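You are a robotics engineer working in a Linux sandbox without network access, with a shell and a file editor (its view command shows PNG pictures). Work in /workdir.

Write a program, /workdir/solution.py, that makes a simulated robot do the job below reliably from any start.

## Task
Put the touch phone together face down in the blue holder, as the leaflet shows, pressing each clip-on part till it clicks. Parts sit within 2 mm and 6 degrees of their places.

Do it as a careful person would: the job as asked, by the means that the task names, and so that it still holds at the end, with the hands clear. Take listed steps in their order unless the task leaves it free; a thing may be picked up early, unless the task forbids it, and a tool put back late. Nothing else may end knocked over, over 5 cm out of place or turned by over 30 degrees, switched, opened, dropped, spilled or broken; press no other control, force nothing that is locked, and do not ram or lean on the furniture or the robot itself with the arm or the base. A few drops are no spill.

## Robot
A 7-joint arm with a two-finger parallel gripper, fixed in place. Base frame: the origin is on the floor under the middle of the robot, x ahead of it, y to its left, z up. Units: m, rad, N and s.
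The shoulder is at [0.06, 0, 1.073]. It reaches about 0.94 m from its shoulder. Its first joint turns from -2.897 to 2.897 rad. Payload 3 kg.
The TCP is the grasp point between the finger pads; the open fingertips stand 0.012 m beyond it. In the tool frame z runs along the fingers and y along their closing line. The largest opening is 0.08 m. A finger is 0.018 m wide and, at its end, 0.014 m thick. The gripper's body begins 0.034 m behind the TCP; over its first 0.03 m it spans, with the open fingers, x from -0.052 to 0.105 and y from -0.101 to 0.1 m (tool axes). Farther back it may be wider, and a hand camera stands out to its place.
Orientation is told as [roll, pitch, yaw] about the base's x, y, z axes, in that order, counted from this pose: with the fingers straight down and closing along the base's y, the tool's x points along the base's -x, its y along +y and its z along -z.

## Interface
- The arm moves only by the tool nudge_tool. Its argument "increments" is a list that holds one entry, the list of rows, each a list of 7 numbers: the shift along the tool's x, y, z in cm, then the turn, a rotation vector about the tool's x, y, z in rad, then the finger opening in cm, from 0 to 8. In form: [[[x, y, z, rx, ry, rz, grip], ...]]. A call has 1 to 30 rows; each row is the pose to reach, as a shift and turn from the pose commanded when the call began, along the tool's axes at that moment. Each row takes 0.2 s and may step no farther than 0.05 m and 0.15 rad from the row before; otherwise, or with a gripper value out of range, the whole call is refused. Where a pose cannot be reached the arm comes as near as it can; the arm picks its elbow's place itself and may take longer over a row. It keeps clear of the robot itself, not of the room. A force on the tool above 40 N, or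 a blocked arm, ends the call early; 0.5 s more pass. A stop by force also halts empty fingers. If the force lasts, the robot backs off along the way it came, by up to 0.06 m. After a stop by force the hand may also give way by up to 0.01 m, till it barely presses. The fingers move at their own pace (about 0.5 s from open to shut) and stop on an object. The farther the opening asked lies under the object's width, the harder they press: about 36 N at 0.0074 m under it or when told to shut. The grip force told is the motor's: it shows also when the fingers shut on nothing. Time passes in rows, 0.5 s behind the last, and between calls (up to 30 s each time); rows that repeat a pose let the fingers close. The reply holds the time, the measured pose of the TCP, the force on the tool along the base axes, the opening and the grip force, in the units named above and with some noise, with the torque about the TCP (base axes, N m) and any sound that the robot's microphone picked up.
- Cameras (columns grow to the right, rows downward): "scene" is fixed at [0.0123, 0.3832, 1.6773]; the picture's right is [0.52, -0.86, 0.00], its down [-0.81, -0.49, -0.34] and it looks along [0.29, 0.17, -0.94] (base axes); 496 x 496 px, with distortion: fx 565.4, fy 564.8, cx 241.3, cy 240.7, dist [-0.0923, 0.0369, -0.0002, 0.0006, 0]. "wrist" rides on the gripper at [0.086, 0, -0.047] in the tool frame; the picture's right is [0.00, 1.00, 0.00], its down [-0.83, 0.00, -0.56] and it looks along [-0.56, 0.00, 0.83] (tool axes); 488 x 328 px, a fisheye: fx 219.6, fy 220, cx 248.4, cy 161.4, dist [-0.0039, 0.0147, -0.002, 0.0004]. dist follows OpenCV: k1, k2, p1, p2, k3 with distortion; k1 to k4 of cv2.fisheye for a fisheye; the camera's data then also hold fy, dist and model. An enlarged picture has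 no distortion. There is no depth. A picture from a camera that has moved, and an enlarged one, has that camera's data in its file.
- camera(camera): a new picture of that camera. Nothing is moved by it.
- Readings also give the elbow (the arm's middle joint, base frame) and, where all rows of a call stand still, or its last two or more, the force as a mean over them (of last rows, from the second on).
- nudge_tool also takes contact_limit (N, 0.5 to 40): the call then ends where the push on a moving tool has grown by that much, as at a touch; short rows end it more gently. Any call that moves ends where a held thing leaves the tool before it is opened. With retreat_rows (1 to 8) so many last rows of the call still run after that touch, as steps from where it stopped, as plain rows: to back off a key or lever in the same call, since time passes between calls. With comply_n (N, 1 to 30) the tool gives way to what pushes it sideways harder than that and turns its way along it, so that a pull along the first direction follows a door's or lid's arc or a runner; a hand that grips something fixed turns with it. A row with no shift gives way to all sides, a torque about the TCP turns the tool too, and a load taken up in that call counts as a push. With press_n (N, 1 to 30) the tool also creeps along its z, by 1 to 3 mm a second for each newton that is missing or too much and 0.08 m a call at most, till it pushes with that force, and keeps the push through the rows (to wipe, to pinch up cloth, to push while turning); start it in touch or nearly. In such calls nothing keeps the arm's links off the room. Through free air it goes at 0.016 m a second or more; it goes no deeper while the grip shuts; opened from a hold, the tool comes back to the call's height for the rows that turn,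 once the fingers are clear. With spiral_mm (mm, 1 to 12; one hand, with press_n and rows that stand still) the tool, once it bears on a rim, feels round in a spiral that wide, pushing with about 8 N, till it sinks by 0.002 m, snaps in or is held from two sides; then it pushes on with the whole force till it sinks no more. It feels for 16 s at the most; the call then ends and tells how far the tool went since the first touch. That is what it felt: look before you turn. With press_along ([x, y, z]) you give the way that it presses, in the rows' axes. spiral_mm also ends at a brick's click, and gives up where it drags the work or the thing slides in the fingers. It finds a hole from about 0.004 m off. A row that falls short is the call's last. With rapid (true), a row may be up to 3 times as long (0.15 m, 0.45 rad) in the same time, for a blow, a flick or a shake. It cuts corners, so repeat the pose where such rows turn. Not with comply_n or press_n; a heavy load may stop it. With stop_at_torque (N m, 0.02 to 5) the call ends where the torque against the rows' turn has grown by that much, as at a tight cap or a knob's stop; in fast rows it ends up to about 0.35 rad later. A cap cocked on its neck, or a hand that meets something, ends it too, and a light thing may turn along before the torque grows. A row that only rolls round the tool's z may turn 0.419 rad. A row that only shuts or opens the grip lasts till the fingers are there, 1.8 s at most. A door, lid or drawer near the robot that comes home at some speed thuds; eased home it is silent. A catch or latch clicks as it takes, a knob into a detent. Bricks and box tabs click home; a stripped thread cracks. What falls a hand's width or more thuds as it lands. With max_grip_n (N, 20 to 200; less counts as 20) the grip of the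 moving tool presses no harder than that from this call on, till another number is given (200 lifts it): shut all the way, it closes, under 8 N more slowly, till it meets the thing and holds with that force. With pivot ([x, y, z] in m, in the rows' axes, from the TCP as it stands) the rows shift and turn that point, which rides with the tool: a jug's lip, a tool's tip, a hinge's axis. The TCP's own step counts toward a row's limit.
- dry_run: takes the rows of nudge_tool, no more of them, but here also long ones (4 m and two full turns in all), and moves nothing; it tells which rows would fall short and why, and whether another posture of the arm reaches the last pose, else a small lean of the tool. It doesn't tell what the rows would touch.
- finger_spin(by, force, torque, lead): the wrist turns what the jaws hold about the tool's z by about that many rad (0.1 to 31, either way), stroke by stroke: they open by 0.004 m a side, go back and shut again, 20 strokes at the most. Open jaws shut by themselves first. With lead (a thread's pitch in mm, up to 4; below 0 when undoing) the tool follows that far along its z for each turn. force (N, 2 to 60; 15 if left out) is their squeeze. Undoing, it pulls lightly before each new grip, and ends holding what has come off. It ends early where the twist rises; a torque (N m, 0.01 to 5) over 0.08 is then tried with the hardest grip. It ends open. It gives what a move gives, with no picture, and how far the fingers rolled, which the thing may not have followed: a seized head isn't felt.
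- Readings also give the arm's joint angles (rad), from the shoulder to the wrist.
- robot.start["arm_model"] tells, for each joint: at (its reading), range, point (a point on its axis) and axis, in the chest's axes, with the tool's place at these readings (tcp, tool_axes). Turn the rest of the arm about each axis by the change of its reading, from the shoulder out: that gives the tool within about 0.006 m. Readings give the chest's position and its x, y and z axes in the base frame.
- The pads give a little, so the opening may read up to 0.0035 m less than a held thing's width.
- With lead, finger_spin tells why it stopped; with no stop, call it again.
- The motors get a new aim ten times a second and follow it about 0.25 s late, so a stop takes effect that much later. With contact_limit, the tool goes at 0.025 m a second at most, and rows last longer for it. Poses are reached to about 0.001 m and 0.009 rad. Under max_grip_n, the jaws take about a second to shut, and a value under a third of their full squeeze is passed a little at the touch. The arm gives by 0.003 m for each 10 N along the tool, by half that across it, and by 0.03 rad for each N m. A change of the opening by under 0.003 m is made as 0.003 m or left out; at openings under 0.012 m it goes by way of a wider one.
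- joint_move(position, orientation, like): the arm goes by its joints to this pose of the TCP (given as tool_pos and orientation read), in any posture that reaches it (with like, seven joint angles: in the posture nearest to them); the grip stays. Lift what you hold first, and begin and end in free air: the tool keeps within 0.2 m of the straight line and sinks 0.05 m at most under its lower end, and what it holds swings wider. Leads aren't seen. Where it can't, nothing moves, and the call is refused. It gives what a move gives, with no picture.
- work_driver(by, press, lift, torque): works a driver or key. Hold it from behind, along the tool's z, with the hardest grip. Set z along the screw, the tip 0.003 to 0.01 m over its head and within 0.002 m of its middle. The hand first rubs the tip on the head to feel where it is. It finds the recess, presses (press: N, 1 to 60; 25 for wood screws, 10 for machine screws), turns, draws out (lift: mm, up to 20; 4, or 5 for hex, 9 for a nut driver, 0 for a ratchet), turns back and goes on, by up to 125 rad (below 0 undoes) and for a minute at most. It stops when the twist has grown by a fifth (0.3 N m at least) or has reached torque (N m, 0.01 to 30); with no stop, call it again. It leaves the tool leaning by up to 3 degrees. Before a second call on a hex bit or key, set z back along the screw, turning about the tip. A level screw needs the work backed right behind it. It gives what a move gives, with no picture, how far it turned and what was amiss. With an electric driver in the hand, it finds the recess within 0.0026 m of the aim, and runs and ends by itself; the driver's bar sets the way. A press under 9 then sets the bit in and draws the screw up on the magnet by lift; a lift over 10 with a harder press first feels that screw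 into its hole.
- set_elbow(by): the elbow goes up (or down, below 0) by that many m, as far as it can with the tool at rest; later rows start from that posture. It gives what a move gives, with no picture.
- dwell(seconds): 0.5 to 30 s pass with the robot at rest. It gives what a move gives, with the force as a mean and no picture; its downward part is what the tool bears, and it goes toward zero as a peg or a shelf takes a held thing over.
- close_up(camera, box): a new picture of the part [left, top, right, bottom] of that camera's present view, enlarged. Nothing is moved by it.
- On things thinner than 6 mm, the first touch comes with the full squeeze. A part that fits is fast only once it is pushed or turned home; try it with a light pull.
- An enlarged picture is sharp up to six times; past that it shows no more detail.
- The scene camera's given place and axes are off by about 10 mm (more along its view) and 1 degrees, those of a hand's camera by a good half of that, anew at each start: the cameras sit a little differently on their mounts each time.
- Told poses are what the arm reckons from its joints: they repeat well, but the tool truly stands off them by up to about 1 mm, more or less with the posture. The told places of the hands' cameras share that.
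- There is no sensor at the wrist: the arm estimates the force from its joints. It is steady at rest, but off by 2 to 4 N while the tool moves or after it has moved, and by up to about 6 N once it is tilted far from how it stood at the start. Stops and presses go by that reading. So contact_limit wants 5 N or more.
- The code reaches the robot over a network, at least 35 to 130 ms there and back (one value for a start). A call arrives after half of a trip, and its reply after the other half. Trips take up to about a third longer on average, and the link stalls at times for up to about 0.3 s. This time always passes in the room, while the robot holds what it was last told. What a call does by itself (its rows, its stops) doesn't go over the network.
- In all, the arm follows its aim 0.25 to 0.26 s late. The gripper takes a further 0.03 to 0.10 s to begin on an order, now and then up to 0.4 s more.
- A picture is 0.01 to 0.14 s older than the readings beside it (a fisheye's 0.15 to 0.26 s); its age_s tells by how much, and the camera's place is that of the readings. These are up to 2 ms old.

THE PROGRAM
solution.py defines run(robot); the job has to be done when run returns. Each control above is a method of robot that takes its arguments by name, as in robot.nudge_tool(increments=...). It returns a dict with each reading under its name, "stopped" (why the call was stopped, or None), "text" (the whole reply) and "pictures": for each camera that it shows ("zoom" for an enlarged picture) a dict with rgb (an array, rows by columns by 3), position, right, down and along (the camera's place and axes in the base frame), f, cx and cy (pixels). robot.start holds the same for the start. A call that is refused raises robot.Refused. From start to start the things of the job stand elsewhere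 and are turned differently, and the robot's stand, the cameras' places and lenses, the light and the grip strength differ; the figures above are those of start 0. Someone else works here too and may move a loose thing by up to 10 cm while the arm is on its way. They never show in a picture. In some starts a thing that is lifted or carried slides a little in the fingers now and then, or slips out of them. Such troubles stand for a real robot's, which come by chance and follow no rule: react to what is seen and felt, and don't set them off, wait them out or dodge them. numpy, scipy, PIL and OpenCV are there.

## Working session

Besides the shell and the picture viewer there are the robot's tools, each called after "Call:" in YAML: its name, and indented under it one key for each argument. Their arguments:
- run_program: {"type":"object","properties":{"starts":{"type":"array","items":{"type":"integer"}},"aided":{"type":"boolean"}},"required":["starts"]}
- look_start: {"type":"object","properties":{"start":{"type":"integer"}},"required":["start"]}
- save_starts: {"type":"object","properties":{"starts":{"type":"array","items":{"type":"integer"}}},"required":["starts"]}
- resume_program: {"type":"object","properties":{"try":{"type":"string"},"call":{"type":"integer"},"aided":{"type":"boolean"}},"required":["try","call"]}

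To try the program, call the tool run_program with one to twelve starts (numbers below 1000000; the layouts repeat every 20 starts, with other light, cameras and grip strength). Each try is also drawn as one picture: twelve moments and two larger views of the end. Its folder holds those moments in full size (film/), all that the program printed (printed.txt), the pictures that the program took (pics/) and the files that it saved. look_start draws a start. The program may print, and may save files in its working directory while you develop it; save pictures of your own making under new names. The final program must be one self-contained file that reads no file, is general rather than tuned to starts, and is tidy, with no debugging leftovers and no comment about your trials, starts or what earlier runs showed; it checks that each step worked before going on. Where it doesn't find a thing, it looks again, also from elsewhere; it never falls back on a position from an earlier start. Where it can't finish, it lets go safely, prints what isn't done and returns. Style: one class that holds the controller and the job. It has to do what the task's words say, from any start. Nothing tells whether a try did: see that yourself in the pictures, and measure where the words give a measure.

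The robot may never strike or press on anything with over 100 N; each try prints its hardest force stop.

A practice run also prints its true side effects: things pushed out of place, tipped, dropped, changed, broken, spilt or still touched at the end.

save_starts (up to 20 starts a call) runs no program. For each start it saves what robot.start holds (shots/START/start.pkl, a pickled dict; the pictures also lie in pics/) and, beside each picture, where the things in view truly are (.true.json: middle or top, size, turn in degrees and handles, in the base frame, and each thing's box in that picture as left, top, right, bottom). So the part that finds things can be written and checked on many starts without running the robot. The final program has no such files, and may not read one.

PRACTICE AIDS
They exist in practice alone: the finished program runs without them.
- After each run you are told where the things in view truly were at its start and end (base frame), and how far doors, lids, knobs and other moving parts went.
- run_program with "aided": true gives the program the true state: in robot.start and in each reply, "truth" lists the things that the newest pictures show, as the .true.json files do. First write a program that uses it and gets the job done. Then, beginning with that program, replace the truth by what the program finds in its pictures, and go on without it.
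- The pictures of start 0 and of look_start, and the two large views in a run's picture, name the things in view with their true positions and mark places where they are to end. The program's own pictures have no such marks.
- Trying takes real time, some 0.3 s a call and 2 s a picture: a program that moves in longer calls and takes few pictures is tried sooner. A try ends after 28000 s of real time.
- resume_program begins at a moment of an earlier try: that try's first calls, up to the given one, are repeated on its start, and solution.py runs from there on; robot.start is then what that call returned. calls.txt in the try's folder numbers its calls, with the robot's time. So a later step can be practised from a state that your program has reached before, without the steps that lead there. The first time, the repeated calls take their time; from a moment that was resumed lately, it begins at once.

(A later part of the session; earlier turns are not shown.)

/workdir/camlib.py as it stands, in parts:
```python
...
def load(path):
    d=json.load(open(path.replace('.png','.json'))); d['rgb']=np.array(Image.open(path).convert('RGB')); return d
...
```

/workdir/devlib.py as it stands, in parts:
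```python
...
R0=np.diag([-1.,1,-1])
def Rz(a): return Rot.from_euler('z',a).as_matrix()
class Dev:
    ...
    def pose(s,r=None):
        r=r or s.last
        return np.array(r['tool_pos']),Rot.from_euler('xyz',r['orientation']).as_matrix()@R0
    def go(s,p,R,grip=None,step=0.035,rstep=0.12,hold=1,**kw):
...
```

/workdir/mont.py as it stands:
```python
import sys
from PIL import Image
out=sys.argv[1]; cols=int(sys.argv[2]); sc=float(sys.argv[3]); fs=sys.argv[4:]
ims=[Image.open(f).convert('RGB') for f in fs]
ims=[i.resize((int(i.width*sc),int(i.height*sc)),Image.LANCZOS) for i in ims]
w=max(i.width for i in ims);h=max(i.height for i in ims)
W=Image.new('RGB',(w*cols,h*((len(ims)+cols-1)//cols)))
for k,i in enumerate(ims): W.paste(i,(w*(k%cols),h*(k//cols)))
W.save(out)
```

View /tmp/m.png

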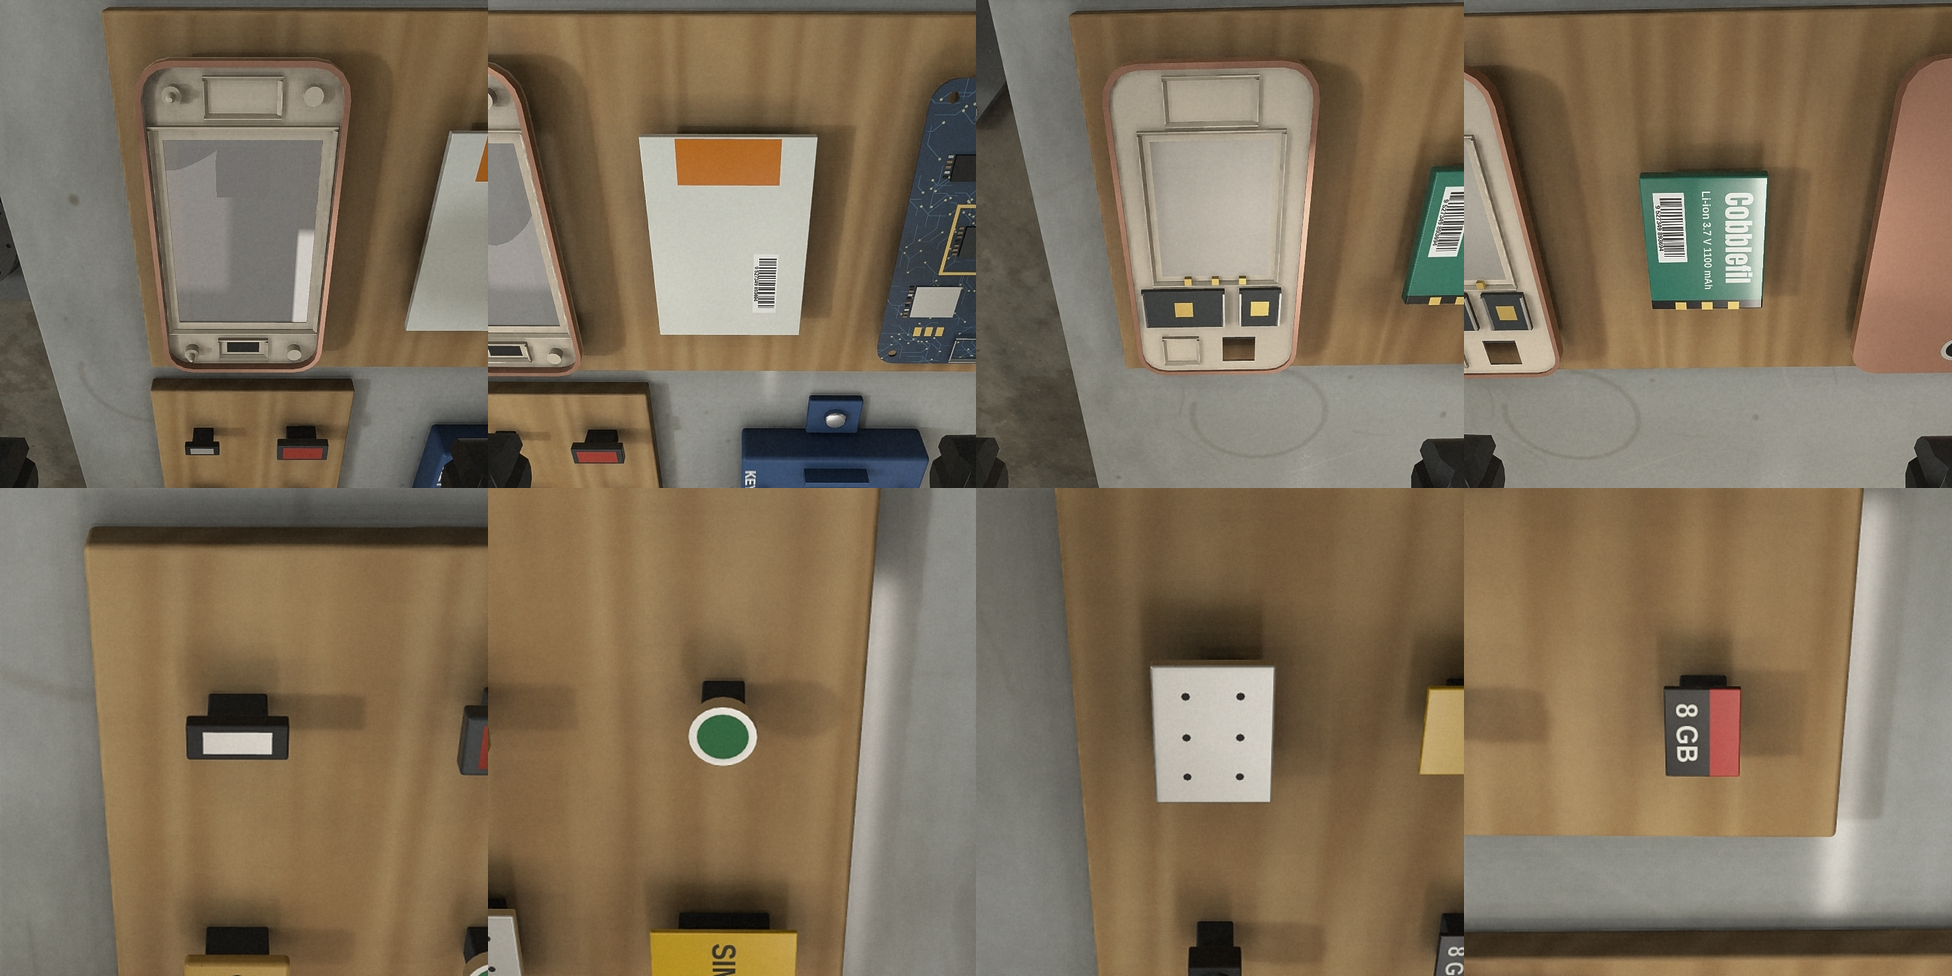

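View /tmp/m2.png

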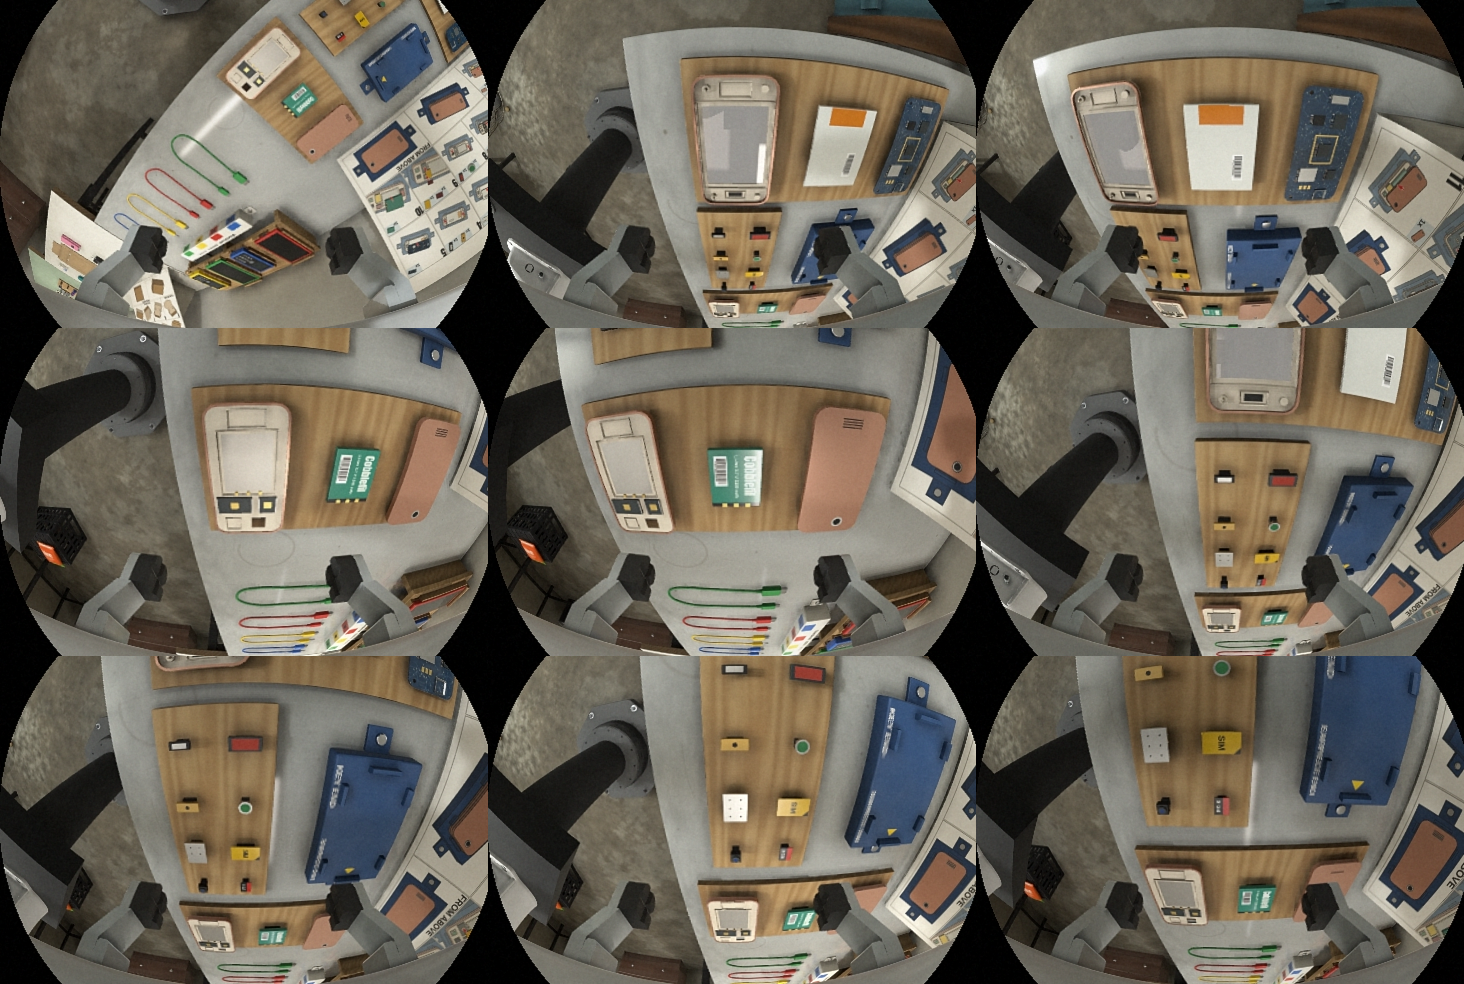

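```bash
cd /workdir; cat runs/003_start16/pics/004_zoom.json runs/003_start16/pics/003_wrist.json; echo; cat >> devlib.py <<'E'
def _look(s,P,half,cam='wrist'):
    """zoom on point P without a fresh full picture"""
    import cv2
    pic=s.r.start['pictures']['wrist']
    p0,Rs=s.pose(s.r.start); p,R=s.pose()
    A=np.array([pic['right'],pic['down'],pic['along']])@Rs@R.T
    pos=p+R@Rs.T@(np.array(pic['position'])-p0)
    c=A@(np.array(P)-pos)
    K=np.array([[pic['f'],0,pic['cx']],[0,pic['fy'],pic['cy']],[0,0,1]])
    px=cv2.fisheye.distortPoints((c[:2]/c[2]).reshape(1,1,2),K,np.array(pic['dist'],float)).ravel()
    h=half/np.linalg.norm(c)*pic['f']
    box=[int(max(0,px[0]-h)),int(max(0,px[1]-h)),int(min(488,px[0]+h)),int(min(328,px[1]+h))]
    r=s.r.close_up(camera='wrist',box=box); print(box,r['text'])
    return r
Dev.look=_look
def Ry(a): return Rot.from_euler('y',a).as_matrix()
def Rx(a): return Rot.from_euler('x',a).as_matrix()
E
cat > job.py <<'E'
def run(robot):
    D=Dev(robot)
    T={t['name']:t for t in robot.start['truth']}
    a=np.radians(T['touch panel']['yaw']); U=Rz(a); o=np.array(T['touch panel']['centre'])
    R=Rz(a)@R0
    D.go(np.array(T['shield can']['centre'])+[0,0,0.2],R)
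    for n in ['touch panel','main board','inner frame']:
        c=np.array(T[n]['centre'])
        for du in (-0.036,0,0.036):
            P=c+U@[du,0,0]
            dv=-0.04 if n=='main board' else 0
            D.go(P+U@[0.065,dv,0.06],R); D.look(P,0.032)
            D.go(P+U@[-0.02,dv,0.04],R); D.look(P,0.032)
        D.go(D.pose()[0]+[0,0,0.05],R)
    H=o+U@[0.161,0.13,0]
    for du in (-0.045,0,0.045):
        P=H+U@[du,0,0]
        D.go(P+U@[0.065,-0.02,0.09],R); D.look(P,0.045)
        D.go(P+U@[-0.02,-0.02,0.05],R); D.look(P,0.045)
    D.go(H+U@[0,-0.1,0.1],R,grip=0); D.go(H+U@[0,-0.1,0.1],R,hold=4); print(D.last['text'])
    D.look(D.pose()[0],0.03)
    D.go(H+U@[0,-0.1,0.1],R,grip=2,hold=4)
    D.look(D.pose()[0],0.03)
E
cat devlib.py job.py > solution.py
```

```text
{"position": [0.0712, 0.6837, 0.8966], "right": [0.7058, 0.7084, 0.0041], "down": [0.5829, -0.5841, 0.5649], "along": [0.4025, -0.3963, -0.8252], "f": 506.9, "cx": 245.0, "cy": 270.6, "age_s": 0.226}{"position": [0.0712, 0.6837, 0.8966], "right": [0.7058, 0.7084, 0.004], "down": [0.5829, -0.584, 0.565], "along": [0.4026, -0.3964, -0.8251], "f": 219.6, "cx": 248.4, "cy": 161.4, "fy": 220.0, "dist": [-0.0039, 0.0147, -0.002, 0.0004], "model": "fisheye", "age_s": 0.244}
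```

Call:
run_program:
  starts: [16]
  aided: true

```text
start 16: the program ran to its end; ended at 55 s after 57 calls; force stops 0; side effects: none; picture: runs/004_start16/film.png
truly, at the start (base frame, m): touch panel middle [0.132, 0.624, 0.76], turned -45.0 degrees; white display module middle [0.192, 0.684, 0.757], turned -45.0 degrees; earpiece middle [0.194, 0.537, 0.757], turned -45.0 degrees; home button middle [0.228, 0.503, 0.757], turned -45.0 degrees; main board middle [0.248, 0.74, 0.757], turned -45.0 degrees; ringer middle [0.226, 0.568, 0.758], turned -45.0 degrees; coin motor middle [0.26, 0.534, 0.758], turned -45.0 degrees; shield can middle [0.262, 0.469, 0.757], turned -45.0 degrees; square camera middle [0.296, 0.435, 0.76], turned -45.0 degrees; inner frame middle [0.379, 0.348, 0.759], turned -44.0 degrees; yellow sim card middle [0.293, 0.5, 0.756], turned -45.0 degrees; memory card middle [0.327, 0.466, 0.756], turned -45.0 degrees; teal battery middle [0.437, 0.408, 0.758], turned -44.0 degrees; rose gold cover middle [0.494, 0.467, 0.759], turned -44.0 degrees; frame rest middle [0.437, 0.408, 0.75], turned -44.0 degrees; green charging lead middle [0.56, 0.228, 0.742]
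truly, at the end (base frame, m): touch panel middle [0.132, 0.624, 0.76], turned -45.0 degrees; white display module middle [0.192, 0.684, 0.757], turned -45.0 degrees; earpiece middle [0.194, 0.537, 0.757], turned -45.0 degrees; home button middle [0.228, 0.503, 0.757], turned -45.0 degrees; main board middle [0.248, 0.74, 0.757], turned -45.0 degrees; ringer middle [0.226, 0.568, 0.758], turned -45.0 degrees; coin motor middle [0.26, 0.534, 0.758], turned -45.0 degrees; shield can middle [0.262, 0.469, 0.757], turned -45.0 degrees; square camera middle [0.296, 0.435, 0.76], turned -45.0 degrees; inner frame middle [0.379, 0.348, 0.759], turned -44.0 degrees; yellow sim card middle [0.293, 0.5, 0.756], turned -45.0 degrees; memory card middle [0.327, 0.466, 0.756], turned -45.0 degrees; teal battery middle [0.437, 0.408, 0.758], turned -44.0 degrees; rose gold cover middle [0.494, 0.467, 0.759], turned -44.0 degrees; small parts rest middle [0.261, 0.501, 0.748], turned -45.0 degrees; panel rest middle [0.192, 0.684, 0.748], turned -45.0 degrees
[185, 3, 314, 133] 2.85 times; it has an f, cx and cy of its own
[196, 172, 299, 275] 4.18 times; it has an f, cx and cy of its own
[184, 5, 312, 133] 2.92 times; it has an f, cx and cy of its own
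[195, 172, 297, 275] 4.18 times; it has an f, cx and cy of its own
[184, 3, 313, 132] 2.87 times; it has an f, cx and cy of its own
[198, 171, 301, 274] 4.19 times; it has an f, cx and cy of its own
[267, 15, 389, 137] 2.68 times; it has an f, cx and cy of its own
[262, 170, 361, 268] 4.00 times; it has an f, cx and cy of its own
[267, 15, 387, 135] 2.72 times; it has an f, cx and cy of its own
[262, 171, 361, 270] 3.98 times; it has an f, cx and cy of its own
[266, 12, 387, 132] 2.68 times; it has an f, cx and cy of its own
[262, 172, 360, 270] 4.03 times; it has an f, cx and cy of its own
[189, 7, 316, 133] 2.97 times; it has an f, cx and cy of its own
[196, 171, 299, 274] 4.19 times; it has an f, cx and cy of its own
[182, 5, 310, 133] 2.91 times; it has an f, cx and cy of its own
[198, 171, 301, 274] 4.19 times; it has an f, cx and cy of its own
[182, 5, 310, 133] 2.91 times; it has an f, cx and cy of its own
[197, 171, 300, 274] 4.19 times; it has an f, cx and cy of its own
[212, 0, 351, 133] 2.58 times; it has an f, cx and cy of its own
[209, 141, 346, 277] 3.04 times; it has an f, cx and cy of its own
[210, 0, 351, 132] 2.60 times; it has an f, cx and cy of its own
[211, 142, 347, 279] 3.02 times; it has an f, cx and cy of its own
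[210, 0, 351, 132] 2.60 times; it has an f, cx and cy of its own
[209, 142, 346, 279] 3.02 times; it has an f, cx and cy of its own
clock: 53.1
tool_pos: [0.2672, 0.5314, 0.8598]
orientation: [-0.002, -0.004, -0.787]
ft_force: [-0.1, 0.7, 0.8]
mean force: [-0.12, 0.46, 1.06]
ft_torque: [0.13, -0.12, -0.06]
grip_width: 0.0
grip_force: 27.8
joint angles: [1.831, 0.478, -0.628, 2.128, 0.447, 0.67, 1.684]
elbow: [0.0541, 0.21, 1.3229]
joints allow a turn about the tool's z of: [0.698, -6.283]
chest position: [-0.0, -0.0002, 1.0728]
chest axes: [[1.0, 0.0, 0.0], [0.0, 1.0, 0.0], [0.0, 0.0, 1.0]]
[180, 195, 316, 328] 2.68 times; it has an f, cx and cy of its own
[180, 195, 316, 328] 2.68 times; it has an f, cx and cy of its own
```

```bash
cd /workdir; F=(runs/004_start16/pics/*zoom.png); python3 mont.py /tmp/m.png 4 1 ${F[@]:0:12};  python3 mont.py /tmp/m2.png 4 1 ${F[@]:12:14}
```

```text
(no output)
```

View /tmp/m.png

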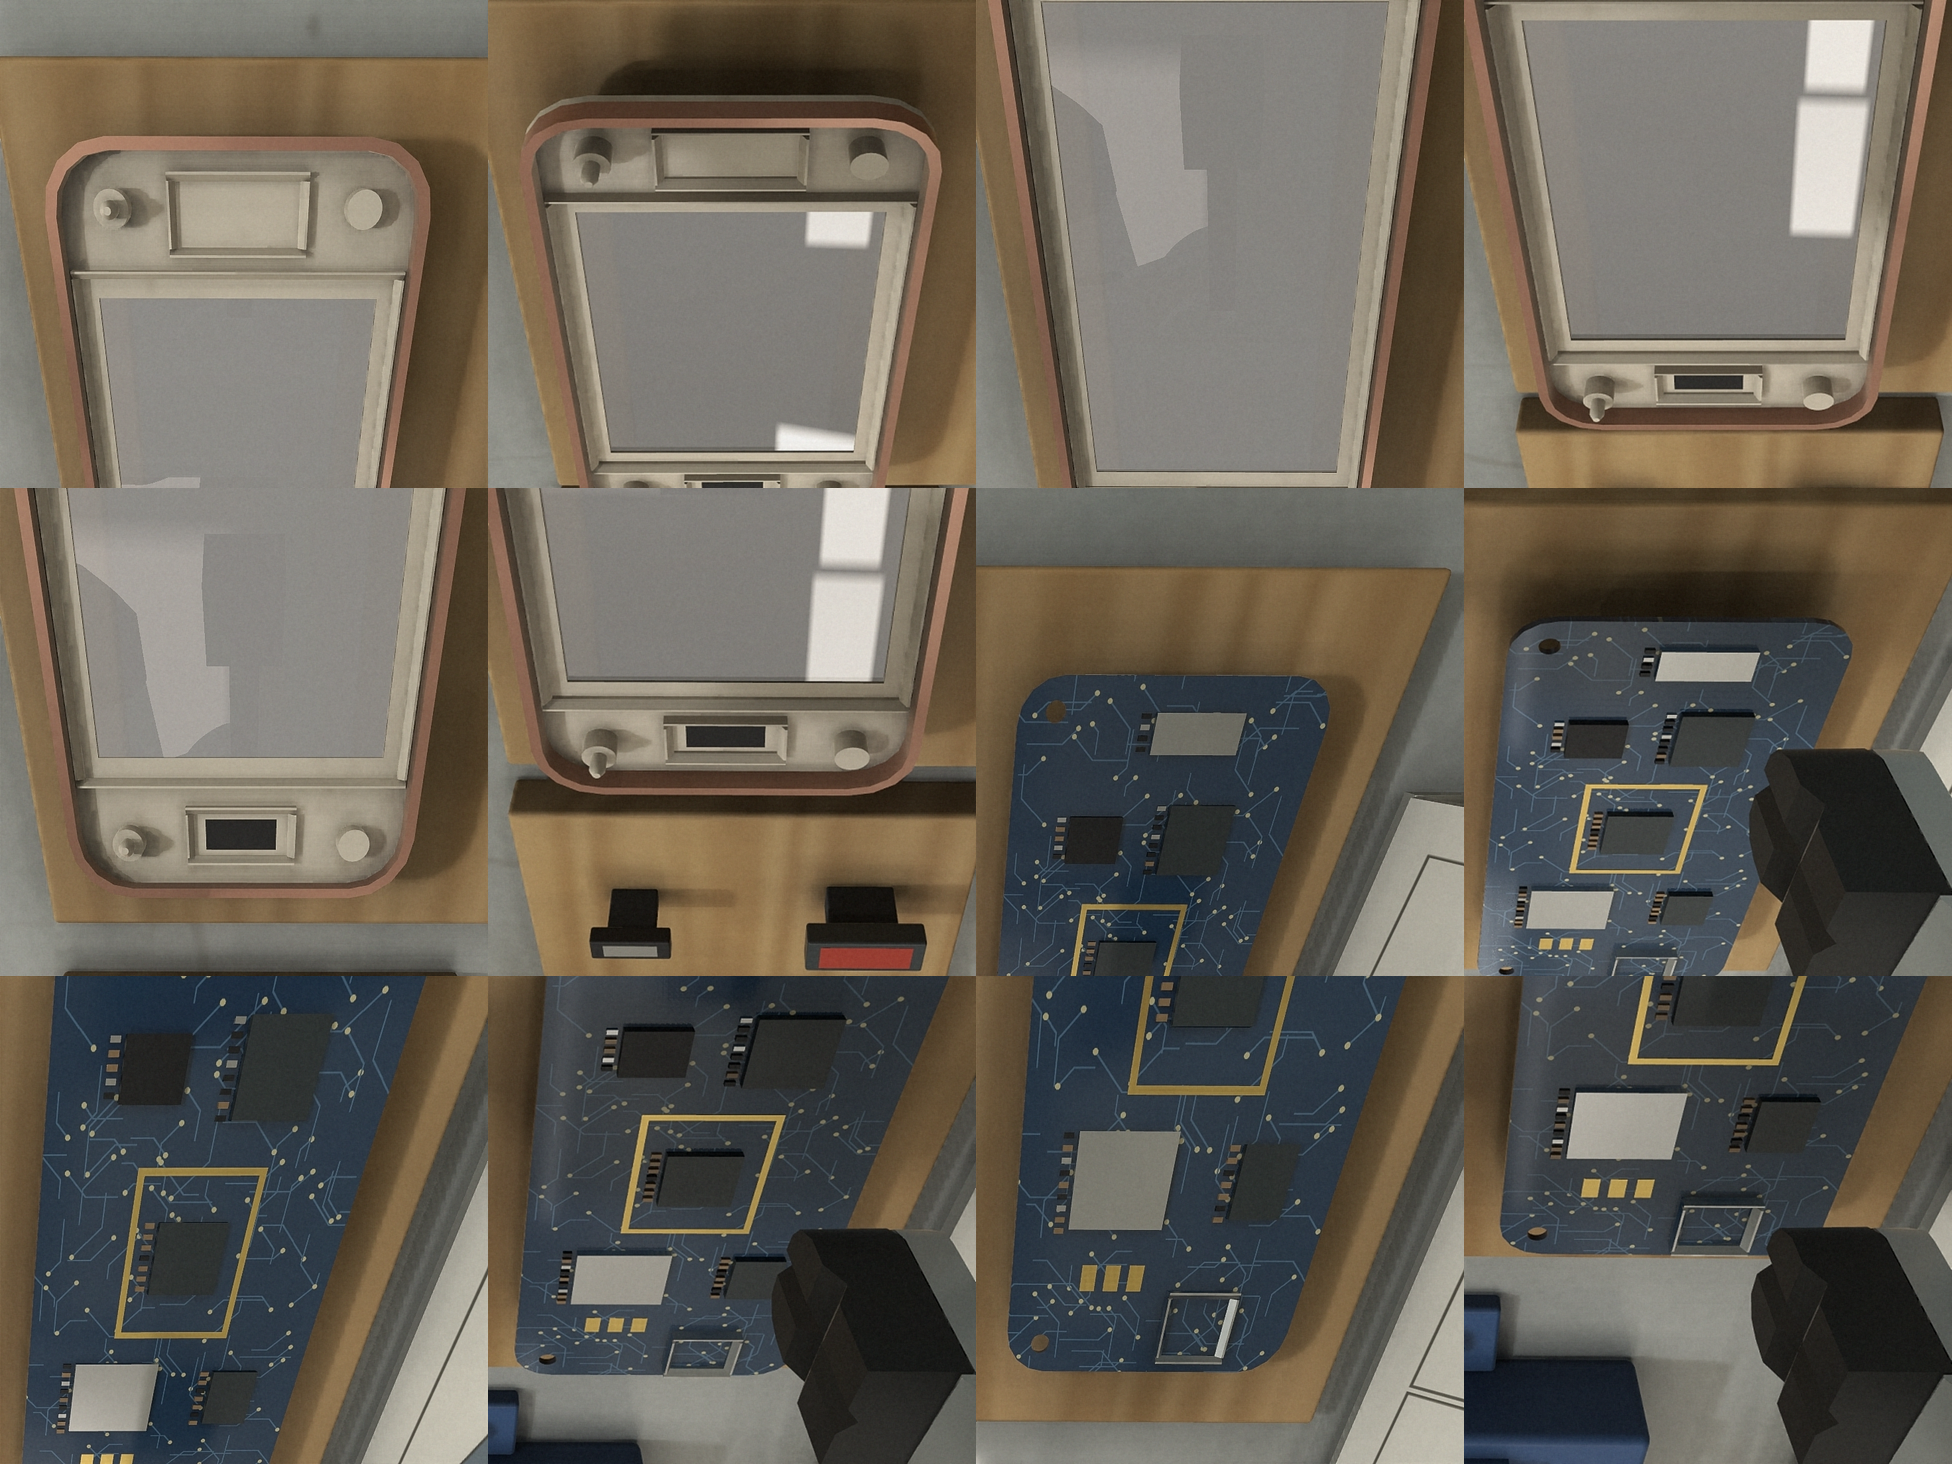

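View /tmp/m2.png

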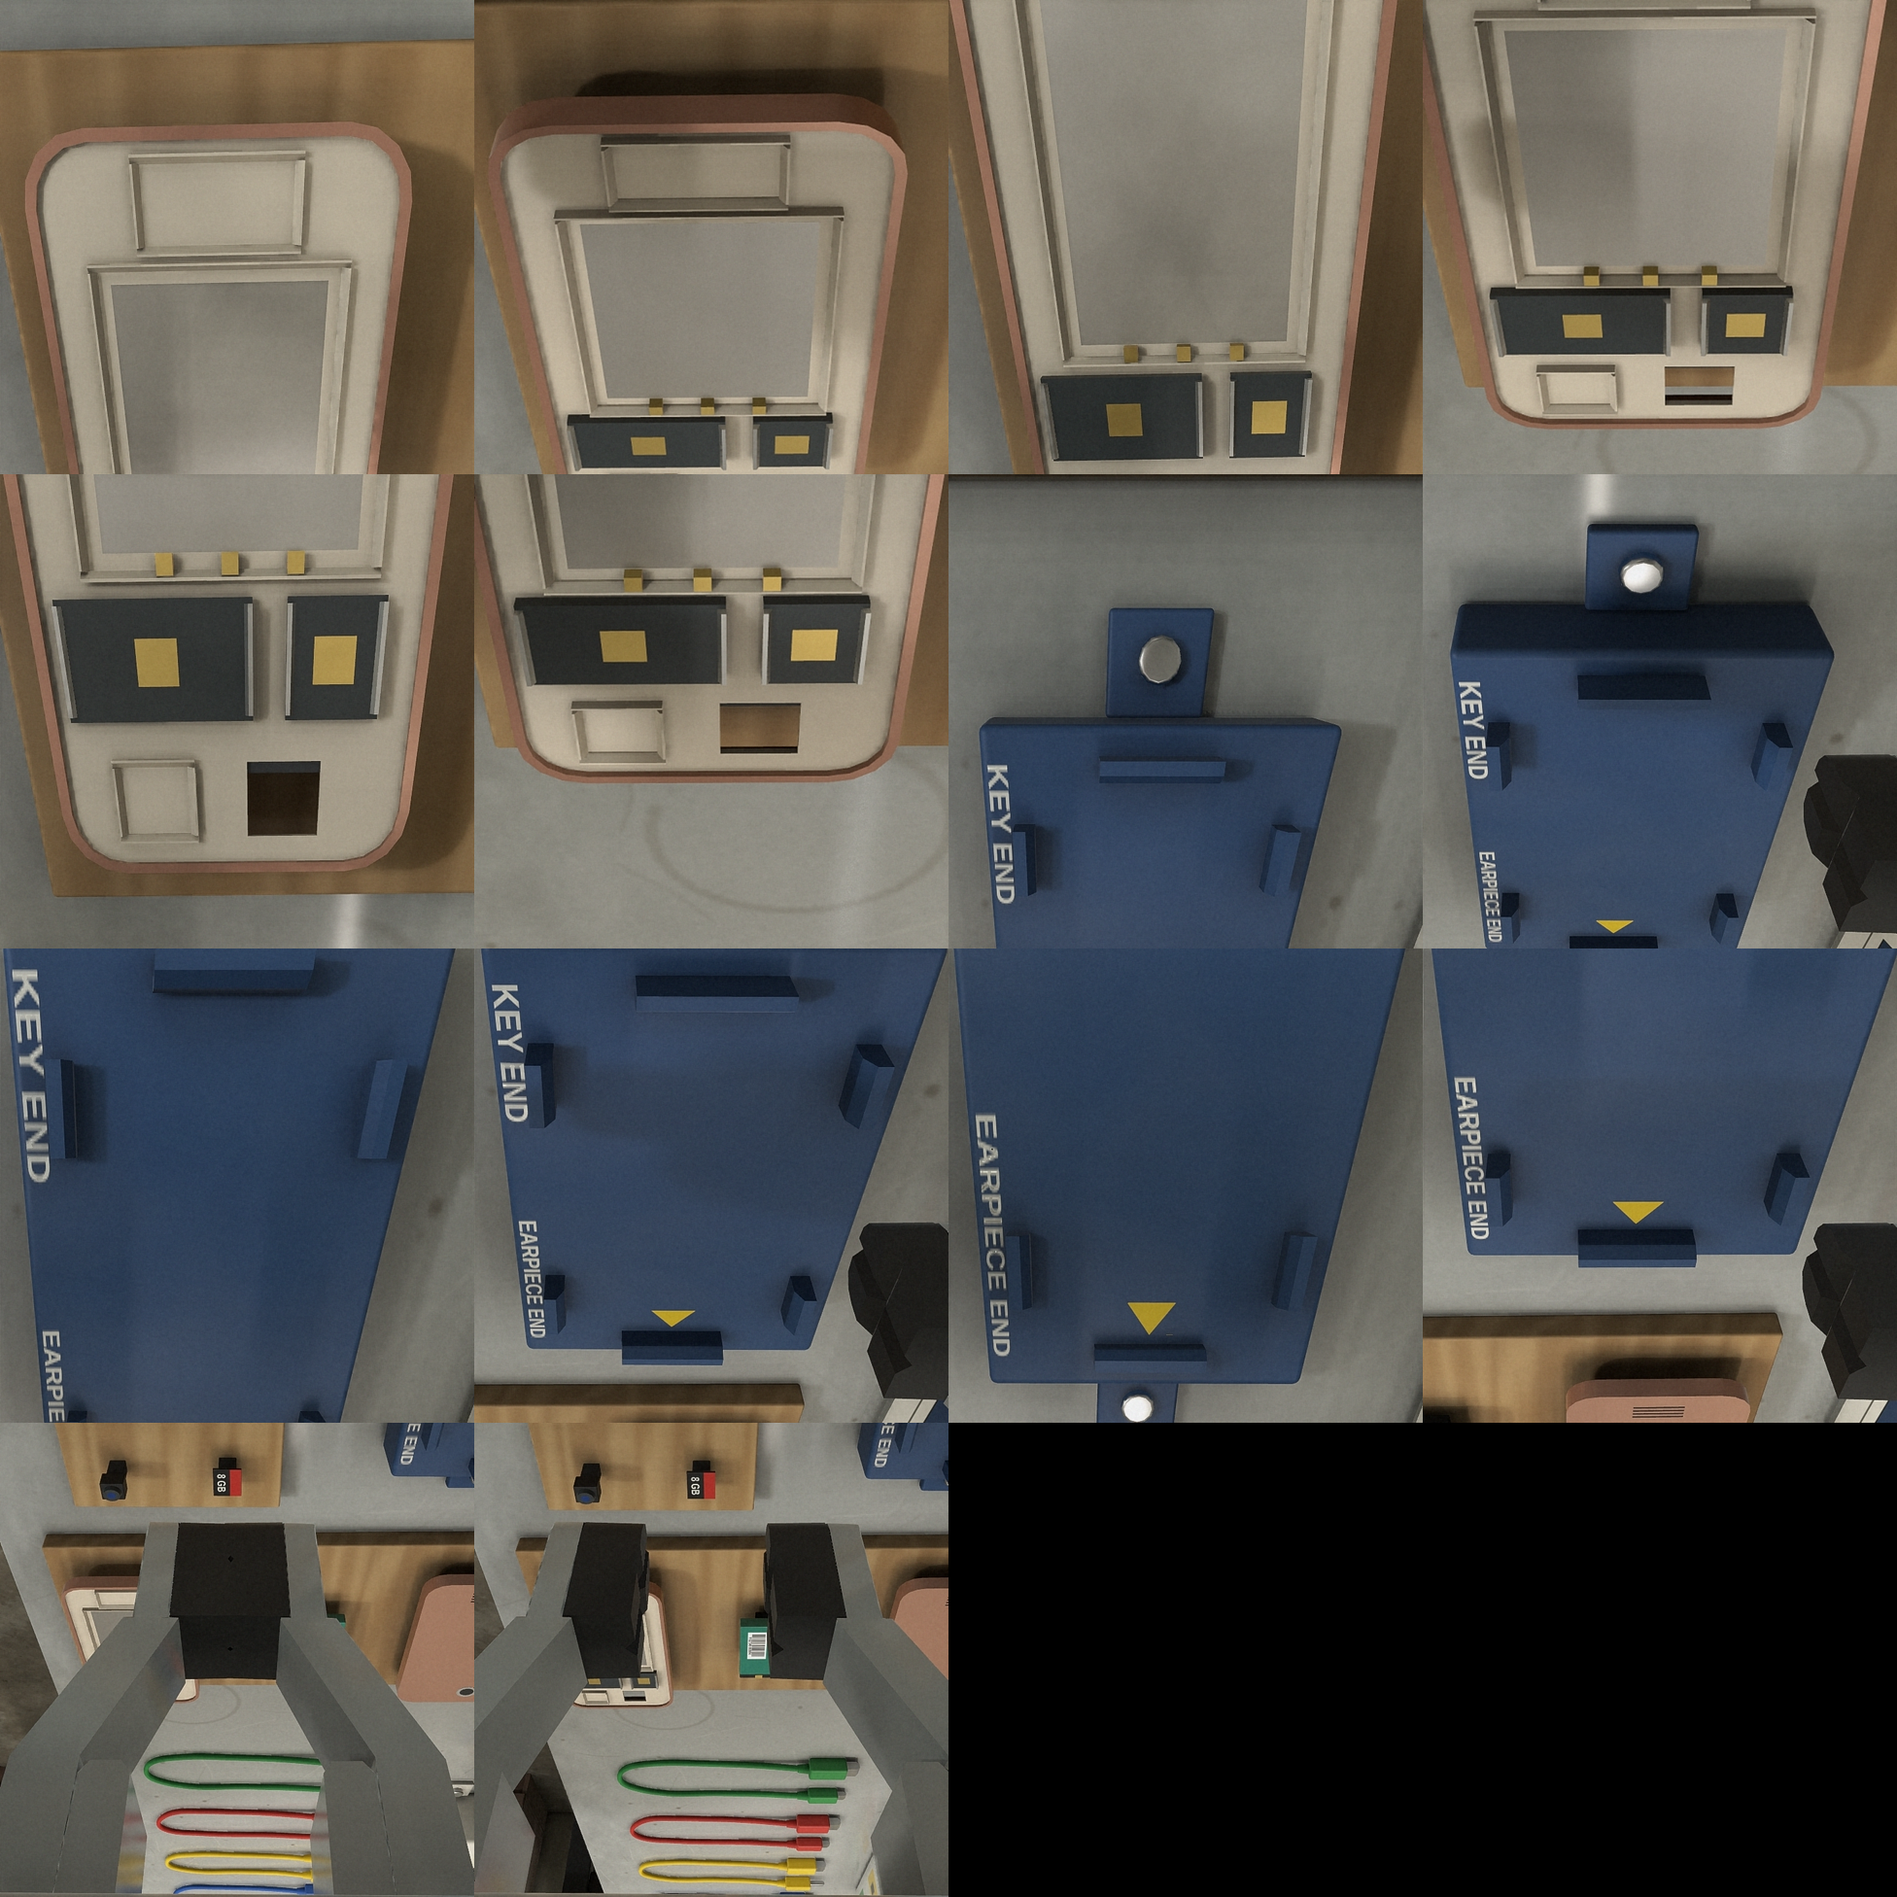

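```bash
cd /workdir; cat >> devlib.py <<'E'
import pickle
LOG=[]
def _snap(s,P,half,tag):
    r=s.look(P,half); z=dict(r['pictures']['zoom']); z['tag']=tag
    for k in ('tool_pos','orientation','grip_width','joint angles'): z[k]=r.get(k,s.last[k])
    LOG.append(z); return r
Dev.snap=_snap
def save(): pickle.dump(LOG,open('log.pkl','wb'))
E
cat > job.py <<'E'
def run(robot):
    D=Dev(robot)
    T={t['name']:t for t in robot.start['truth']}
    a=np.radians(T['touch panel']['yaw']); U=Rz(a); o=np.array(T['touch panel']['centre'])
    R=Rz(a)@R0
    D.go(np.array(T['shield can']['centre'])+[0,0,0.2],R)
    B=np.array(T['teal battery']['centre'])
    first=True
    for yaw,tilt,off in [(0,0,(0,0,.06)),(0,0,(.05,0,.06)),(0,0,(0,-.04,.06)),(0,0,(0,.02,.06)),(0,0,(0,0,.11)),(0,0,(0,0,.035)),(0,.3,(0,0,.07)),(0,-.3,(0,0,.07)),
                         (.7,0,(0,0,.08)),(1.57,0,(0,0,.08)),(2.3,0,(0,0,.08)),(3.1,0,(0,0,.08)),(1.57,0,(0,0,.06))]:
        D.go(B+U@off,Rz(a+yaw)@Ry(tilt)@R0,hold=3); r=D.snap(B,0.035,'bat')
        if first: print(r.keys()); first=False
    D.go(B+U@[0,0,.08],R)
    H=o+U@[0.161,0.13,0]
    for g in (8,6,4,2,0):
        D.go(H+U@[0,-0.03,0.05],R,grip=g,hold=5)
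        p,Rc=D.pose()
        if g<=4: D.snap(p+Rc@[0.005,0,0.005],0.025+g*.003,'fing')
        else:
            for sg in (-1,1): D.snap(p+Rc@[0.005,sg*(g*.005+.005),0.005],0.025,'fing')
    D.go(H+U@[0,-0.01,0.03],R,hold=3)
    r=D.go(H+U@[0,-0.01,-0.005],R,step=0.002,contact_limit=6); print(r['text'])
    r=robot.dwell(seconds=0.5); print(r['text']); D.last=r
    p,Rc=D.pose(); D.snap(p+Rc@[0.005,0,0.005],0.025,'touch')
    r=robot.nudge_tool(increments=[[[0,0,0,0,0,0,0]]*8],press_n=15); print(r['text']); D.last=r
    p,Rc=D.pose(); D.snap(p+Rc@[0.005,0,0.005],0.025,'touch')
    D.go(H+U@[0,-0.01,0.05],R,grip=8)
    for du in (-0.045,0,0.045):
        P=H+U@[du,0,0]
        D.go(P+U@[0.065,-0.02,0.09],R,hold=3); D.snap(P,0.045,'holder')
        D.go(P+U@[-0.02,-0.02,0.05],R,hold=3); D.snap(P,0.045,'holder')
    for n in T:
        if 'size' not in T[n] or 'rest' in n: continue
        c=np.array(T[n]['centre']); big=T[n]['size'][0]>0.06
        for du in ((-0.036,0.036) if big else (0,)):
            P=c+U@[du,0,0]
            dv=-0.04 if n in('main board','rose gold cover') else 0
            h=0.032 if T[n]['size'][0]>0.04 else 0.018
            D.go(P+U@[0.065,dv,0.06],R,hold=3); D.snap(P,h,n)
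            D.go(P+U@[-0.02,dv,0.04],R,hold=3); D.snap(P,h,n)
    save()
E
cat devlib.py job.py > solution.py
```

```text
(no output)
```

Call:
run_program:
  starts: [16]
  aided: true

```text
start 16: the program ran to its end; ended at 153 s after 135 calls; force stops 0; side effects: none; picture: runs/005_start16/film.png
truly, at the start (base frame, m): touch panel middle [0.132, 0.624, 0.76], turned -45.0 degrees; white display module middle [0.192, 0.684, 0.757], turned -45.0 degrees; earpiece middle [0.194, 0.537, 0.757], turned -45.0 degrees; home button middle [0.228, 0.503, 0.757], turned -45.0 degrees; main board middle [0.248, 0.74, 0.757], turned -45.0 degrees; ringer middle [0.226, 0.568, 0.758], turned -45.0 degrees; coin motor middle [0.26, 0.534, 0.758], turned -45.0 degrees; shield can middle [0.262, 0.469, 0.757], turned -45.0 degrees; square camera middle [0.296, 0.435, 0.76], turned -45.0 degrees; inner frame middle [0.379, 0.348, 0.759], turned -44.0 degrees; yellow sim card middle [0.293, 0.5, 0.756], turned -45.0 degrees; memory card middle [0.327, 0.466, 0.756], turned -45.0 degrees; teal battery middle [0.437, 0.408, 0.758], turned -44.0 degrees; rose gold cover middle [0.494, 0.467, 0.759], turned -44.0 degrees; frame rest middle [0.437, 0.408, 0.75], turned -44.0 degrees; green charging lead middle [0.56, 0.228, 0.742]
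truly, at the end (base frame, m): touch panel middle [0.132, 0.624, 0.76], turned -45.0 degrees; white display module middle [0.192, 0.684, 0.757], turned -45.0 degrees; earpiece middle [0.194, 0.537, 0.757], turned -45.0 degrees; home button middle [0.228, 0.503, 0.757], turned -45.0 degrees; main board middle [0.248, 0.74, 0.757], turned -45.0 degrees; ringer middle [0.226, 0.568, 0.758], turned -45.0 degrees; coin motor middle [0.26, 0.534, 0.758], turned -45.0 degrees; shield can middle [0.262, 0.469, 0.757], turned -45.0 degrees; square camera middle [0.296, 0.435, 0.76], turned -45.0 degrees; inner frame middle [0.379, 0.348, 0.759], turned -44.0 degrees; yellow sim card middle [0.293, 0.5, 0.756], turned -45.0 degrees; memory card middle [0.327, 0.466, 0.756], turned -45.0 degrees; teal battery middle [0.437, 0.408, 0.758], turned -44.0 degrees; rose gold cover middle [0.494, 0.467, 0.759], turned -44.0 degrees; frame rest middle [0.437, 0.408, 0.75], turned -44.0 degrees; green wide plug middle [0.605, 0.309, 0.744], turned -45.0 degrees
.90 times; it has an f, cx and cy of its own
[197, 170, 300, 273] 4.20 times; it has an f, cx and cy of its own
[183, 7, 312, 135] 2.94 times; it has an f, cx and cy of its own
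[198, 171, 300, 274] 4.19 times; it has an f, cx and cy of its own
[181, 4, 311, 133] 2.88 times; it has an f, cx and cy of its own
[198, 171, 301, 273] 4.24 times; it has an f, cx and cy of its own
[184, 5, 313, 134] 2.90 times; it has an f, cx and cy of its own
[196, 171, 298, 273] 4.24 times; it has an f, cx and cy of its own
[213, 33, 286, 106] 5.42 times; it has an f, cx and cy of its own
[219, 193, 276, 251] 7.67 times; it has an f, cx and cy of its own
[212, 33, 284, 105] 5.49 times; it has an f, cx and cy of its own
[219, 194, 277, 252] 7.64 times; it has an f, cx and cy of its own
[267, 14, 388, 134] 2.70 times; it has an f, cx and cy of its own
[262, 172, 360, 270] 4.03 times; it has an f, cx and cy of its own
[269, 13, 389, 133] 2.67 times; it has an f, cx and cy of its own
[260, 171, 359, 270] 4.01 times; it has an f, cx and cy of its own
[213, 33, 286, 105] 5.48 times; it has an f, cx and cy of its own
[218, 194, 276, 252] 7.64 times; it has an f, cx and cy of its own
[211, 33, 283, 106] 5.42 times; it has an f, cx and cy of its own
[220, 193, 278, 251] 7.67 times; it has an f, cx and cy of its own
[213, 34, 285, 106] 5.51 times; it has an f, cx and cy of its own
[219, 192, 277, 250] 7.69 times; it has an f, cx and cy of its own
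[211, 34, 283, 106] 5.51 times; it has an f, cx and cy of its own
[220, 195, 278, 253] 7.63 times; it has an f, cx and cy of its own
[184, 6, 311, 134] 2.93 times; it has an f, cx and cy of its own
[196, 170, 299, 274] 4.15 times; it has an f, cx and cy of its own
[183, 5, 312, 133] 2.92 times; it has an f, cx and cy of its own
[198, 171, 301, 274] 4.19 times; it has an f, cx and cy of its own
[214, 34, 286, 106] 5.50 times; it has an f, cx and cy of its own
[218, 193, 276, 251] 7.66 times; it has an f, cx and cy of its own
[213, 32, 285, 105] 5.40 times; it has an f, cx and cy of its own
[218, 193, 276, 250] 7.81 times; it has an f, cx and cy of its own
[185, 4, 314, 133] 2.88 times; it has an f, cx and cy of its own
[195, 171, 298, 274] 4.19 times; it has an f, cx and cy of its own
[267, 14, 387, 134] 2.71 times; it has an f, cx and cy of its own
[262, 171, 361, 270] 3.98 times; it has an f, cx and cy of its own
[269, 14, 389, 135] 2.68 times; it has an f, cx and cy of its own
[261, 170, 360, 269] 4.01 times; it has an f, cx and cy of its own
```

```bash
cd /workdir; grep -v "times;" runs/005_start16/printed.txt | grep -v -e chest -e elbow -e "joints allow"; ls runs/005_start16; cat > ba0.py <<'E'
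import pickle,numpy as np,cv2
from scipy.spatial.transform import Rotation as Rot
from scipy.optimize import least_squares
L=pickle.load(open('runs/005_start16/log.pkl','rb'))
R0=np.diag([-1.,1,-1])
for z in L[:14]:
    R=Rot.from_euler('xyz',z['orientation']).as_matrix()@R0
    A=np.array([z['right'],z['down'],z['along']])
    print(np.round(R.T@(z['position']-np.array(z['tool_pos'])),4),np.round(A@R,3).ravel(),z['f'],z['cx'],z['cy'])
E
python3 ba0.py;  F=(runs/005_start16/pics/*zoom.png); python3 mont.py /tmp/m.png 6 .66 ${F[@]:0:22}
```

```text
clock: 53.8
tool_pos: [0.3309, 0.5949, 0.7701]
orientation: [-0.002, -0.002, -0.78]
ft_force: [-0.6, 0.8, 4.7]
ft_torque: [-0.15, 0.21, 0.02]
grip_width: 0.0
grip_force: 28.7
joint angles: [1.213, 0.764, -0.072, 1.766, 0.087, 0.616, 1.869]
stopped in row 13: the force on the tool changed by as much as was asked; the commanded pose now lies on the row's line, as far along as the tool got
clock: 54.9
tool_pos: [0.3309, 0.5949, 0.7701]
orientation: [-0.002, -0.002, -0.789]
ft_force: [-0.3, 1.5, 3.0]
mean force: [-0.23, 1.63, 3.12]
ft_torque: [-0.11, 0.21, 0.01]
grip_width: 0.0
grip_force: 29.2
joint angles: [1.215, 0.764, -0.073, 1.766, 0.089, 0.616, 1.878]
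clock: 57.3
tool_pos: [0.331, 0.5949, 0.77]
orientation: [-0.002, 0.0, -0.789]
ft_force: [-2.9, -4.1, 15.5]
mean force: [-2.61, -3.64, 14.18]
ft_torque: [-0.21, 0.28, 0.01]
grip_width: 0.0
grip_force: 28.7
joint angles: [1.215, 0.766, -0.073, 1.765, 0.089, 0.616, 1.878]
calls.txt
film
film.png
log.pkl
pics
printed.txt
solution.py
[ 0.0852  0.0001 -0.0475] [ 0.     1.    -0.001 -0.827 -0.    -0.562 -0.562  0.001  0.827] 903.3 245.7 182.8
[ 0.085   0.0001 -0.0472] [-0.     1.    -0.    -0.827 -0.    -0.562 -0.562  0.     0.827] 666.8 241.5 472.3
[ 0.0851  0.     -0.0473] [ 0.     1.    -0.002 -0.826 -0.001 -0.563 -0.563  0.002  0.826] 858.0 -30.1 171.6
[ 0.0851 -0.0004 -0.0473] [ 0.     1.    -0.003 -0.826 -0.001 -0.563 -0.563  0.002  0.826] 889.9 388.2 179.3
[ 0.0854 -0.0002 -0.0475] [ 0.     1.    -0.    -0.827  0.    -0.562 -0.562  0.     0.827] 1191.2 258.1 377.8
[ 0.0852 -0.0003 -0.0471] [ 0.001  1.    -0.002 -0.827 -0.    -0.562 -0.563  0.003  0.827] 731.3 241.5 77.2
[ 0.0852 -0.0003 -0.0473] [ 0.     1.    -0.002 -0.826 -0.001 -0.564 -0.564  0.002  0.826] 1023.7 251.0 79.8
[ 0.0851 -0.0003 -0.0469] [ 0.     1.    -0.    -0.827 -0.    -0.563 -0.563  0.     0.826] 846.7 245.6 326.7
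[ 0.085  -0.0002 -0.0474] [ 0.001  1.    -0.001 -0.827  0.    -0.563 -0.563  0.001  0.827] 1025.0 245.6 258.5
[ 0.0851 -0.0001 -0.0475] [-0.     1.    -0.    -0.826 -0.001 -0.563 -0.563  0.     0.826] 1022.5 243.6 250.7
[ 0.085  -0.0004 -0.0473] [-0.     1.     0.001 -0.826  0.    -0.563 -0.563 -0.001  0.826] 1020.0 248.3 258.4
[ 0.0849 -0.0001 -0.047 ] [-0.001  1.     0.001 -0.827  0.    -0.561 -0.561 -0.002  0.828] 1025.0 240.8 258.5
[ 0.0853 -0.     -0.0472] [-0.     1.     0.001 -0.826  0.    -0.563 -0.563 -0.001  0.826] 901.4 250.4 173.4
[ 0.0854 -0.0003 -0.0471] [ 0.     1.    -0.002 -0.826 -0.001 -0.563 -0.563  0.002  0.827] 652.2 631.8 -75.8
```

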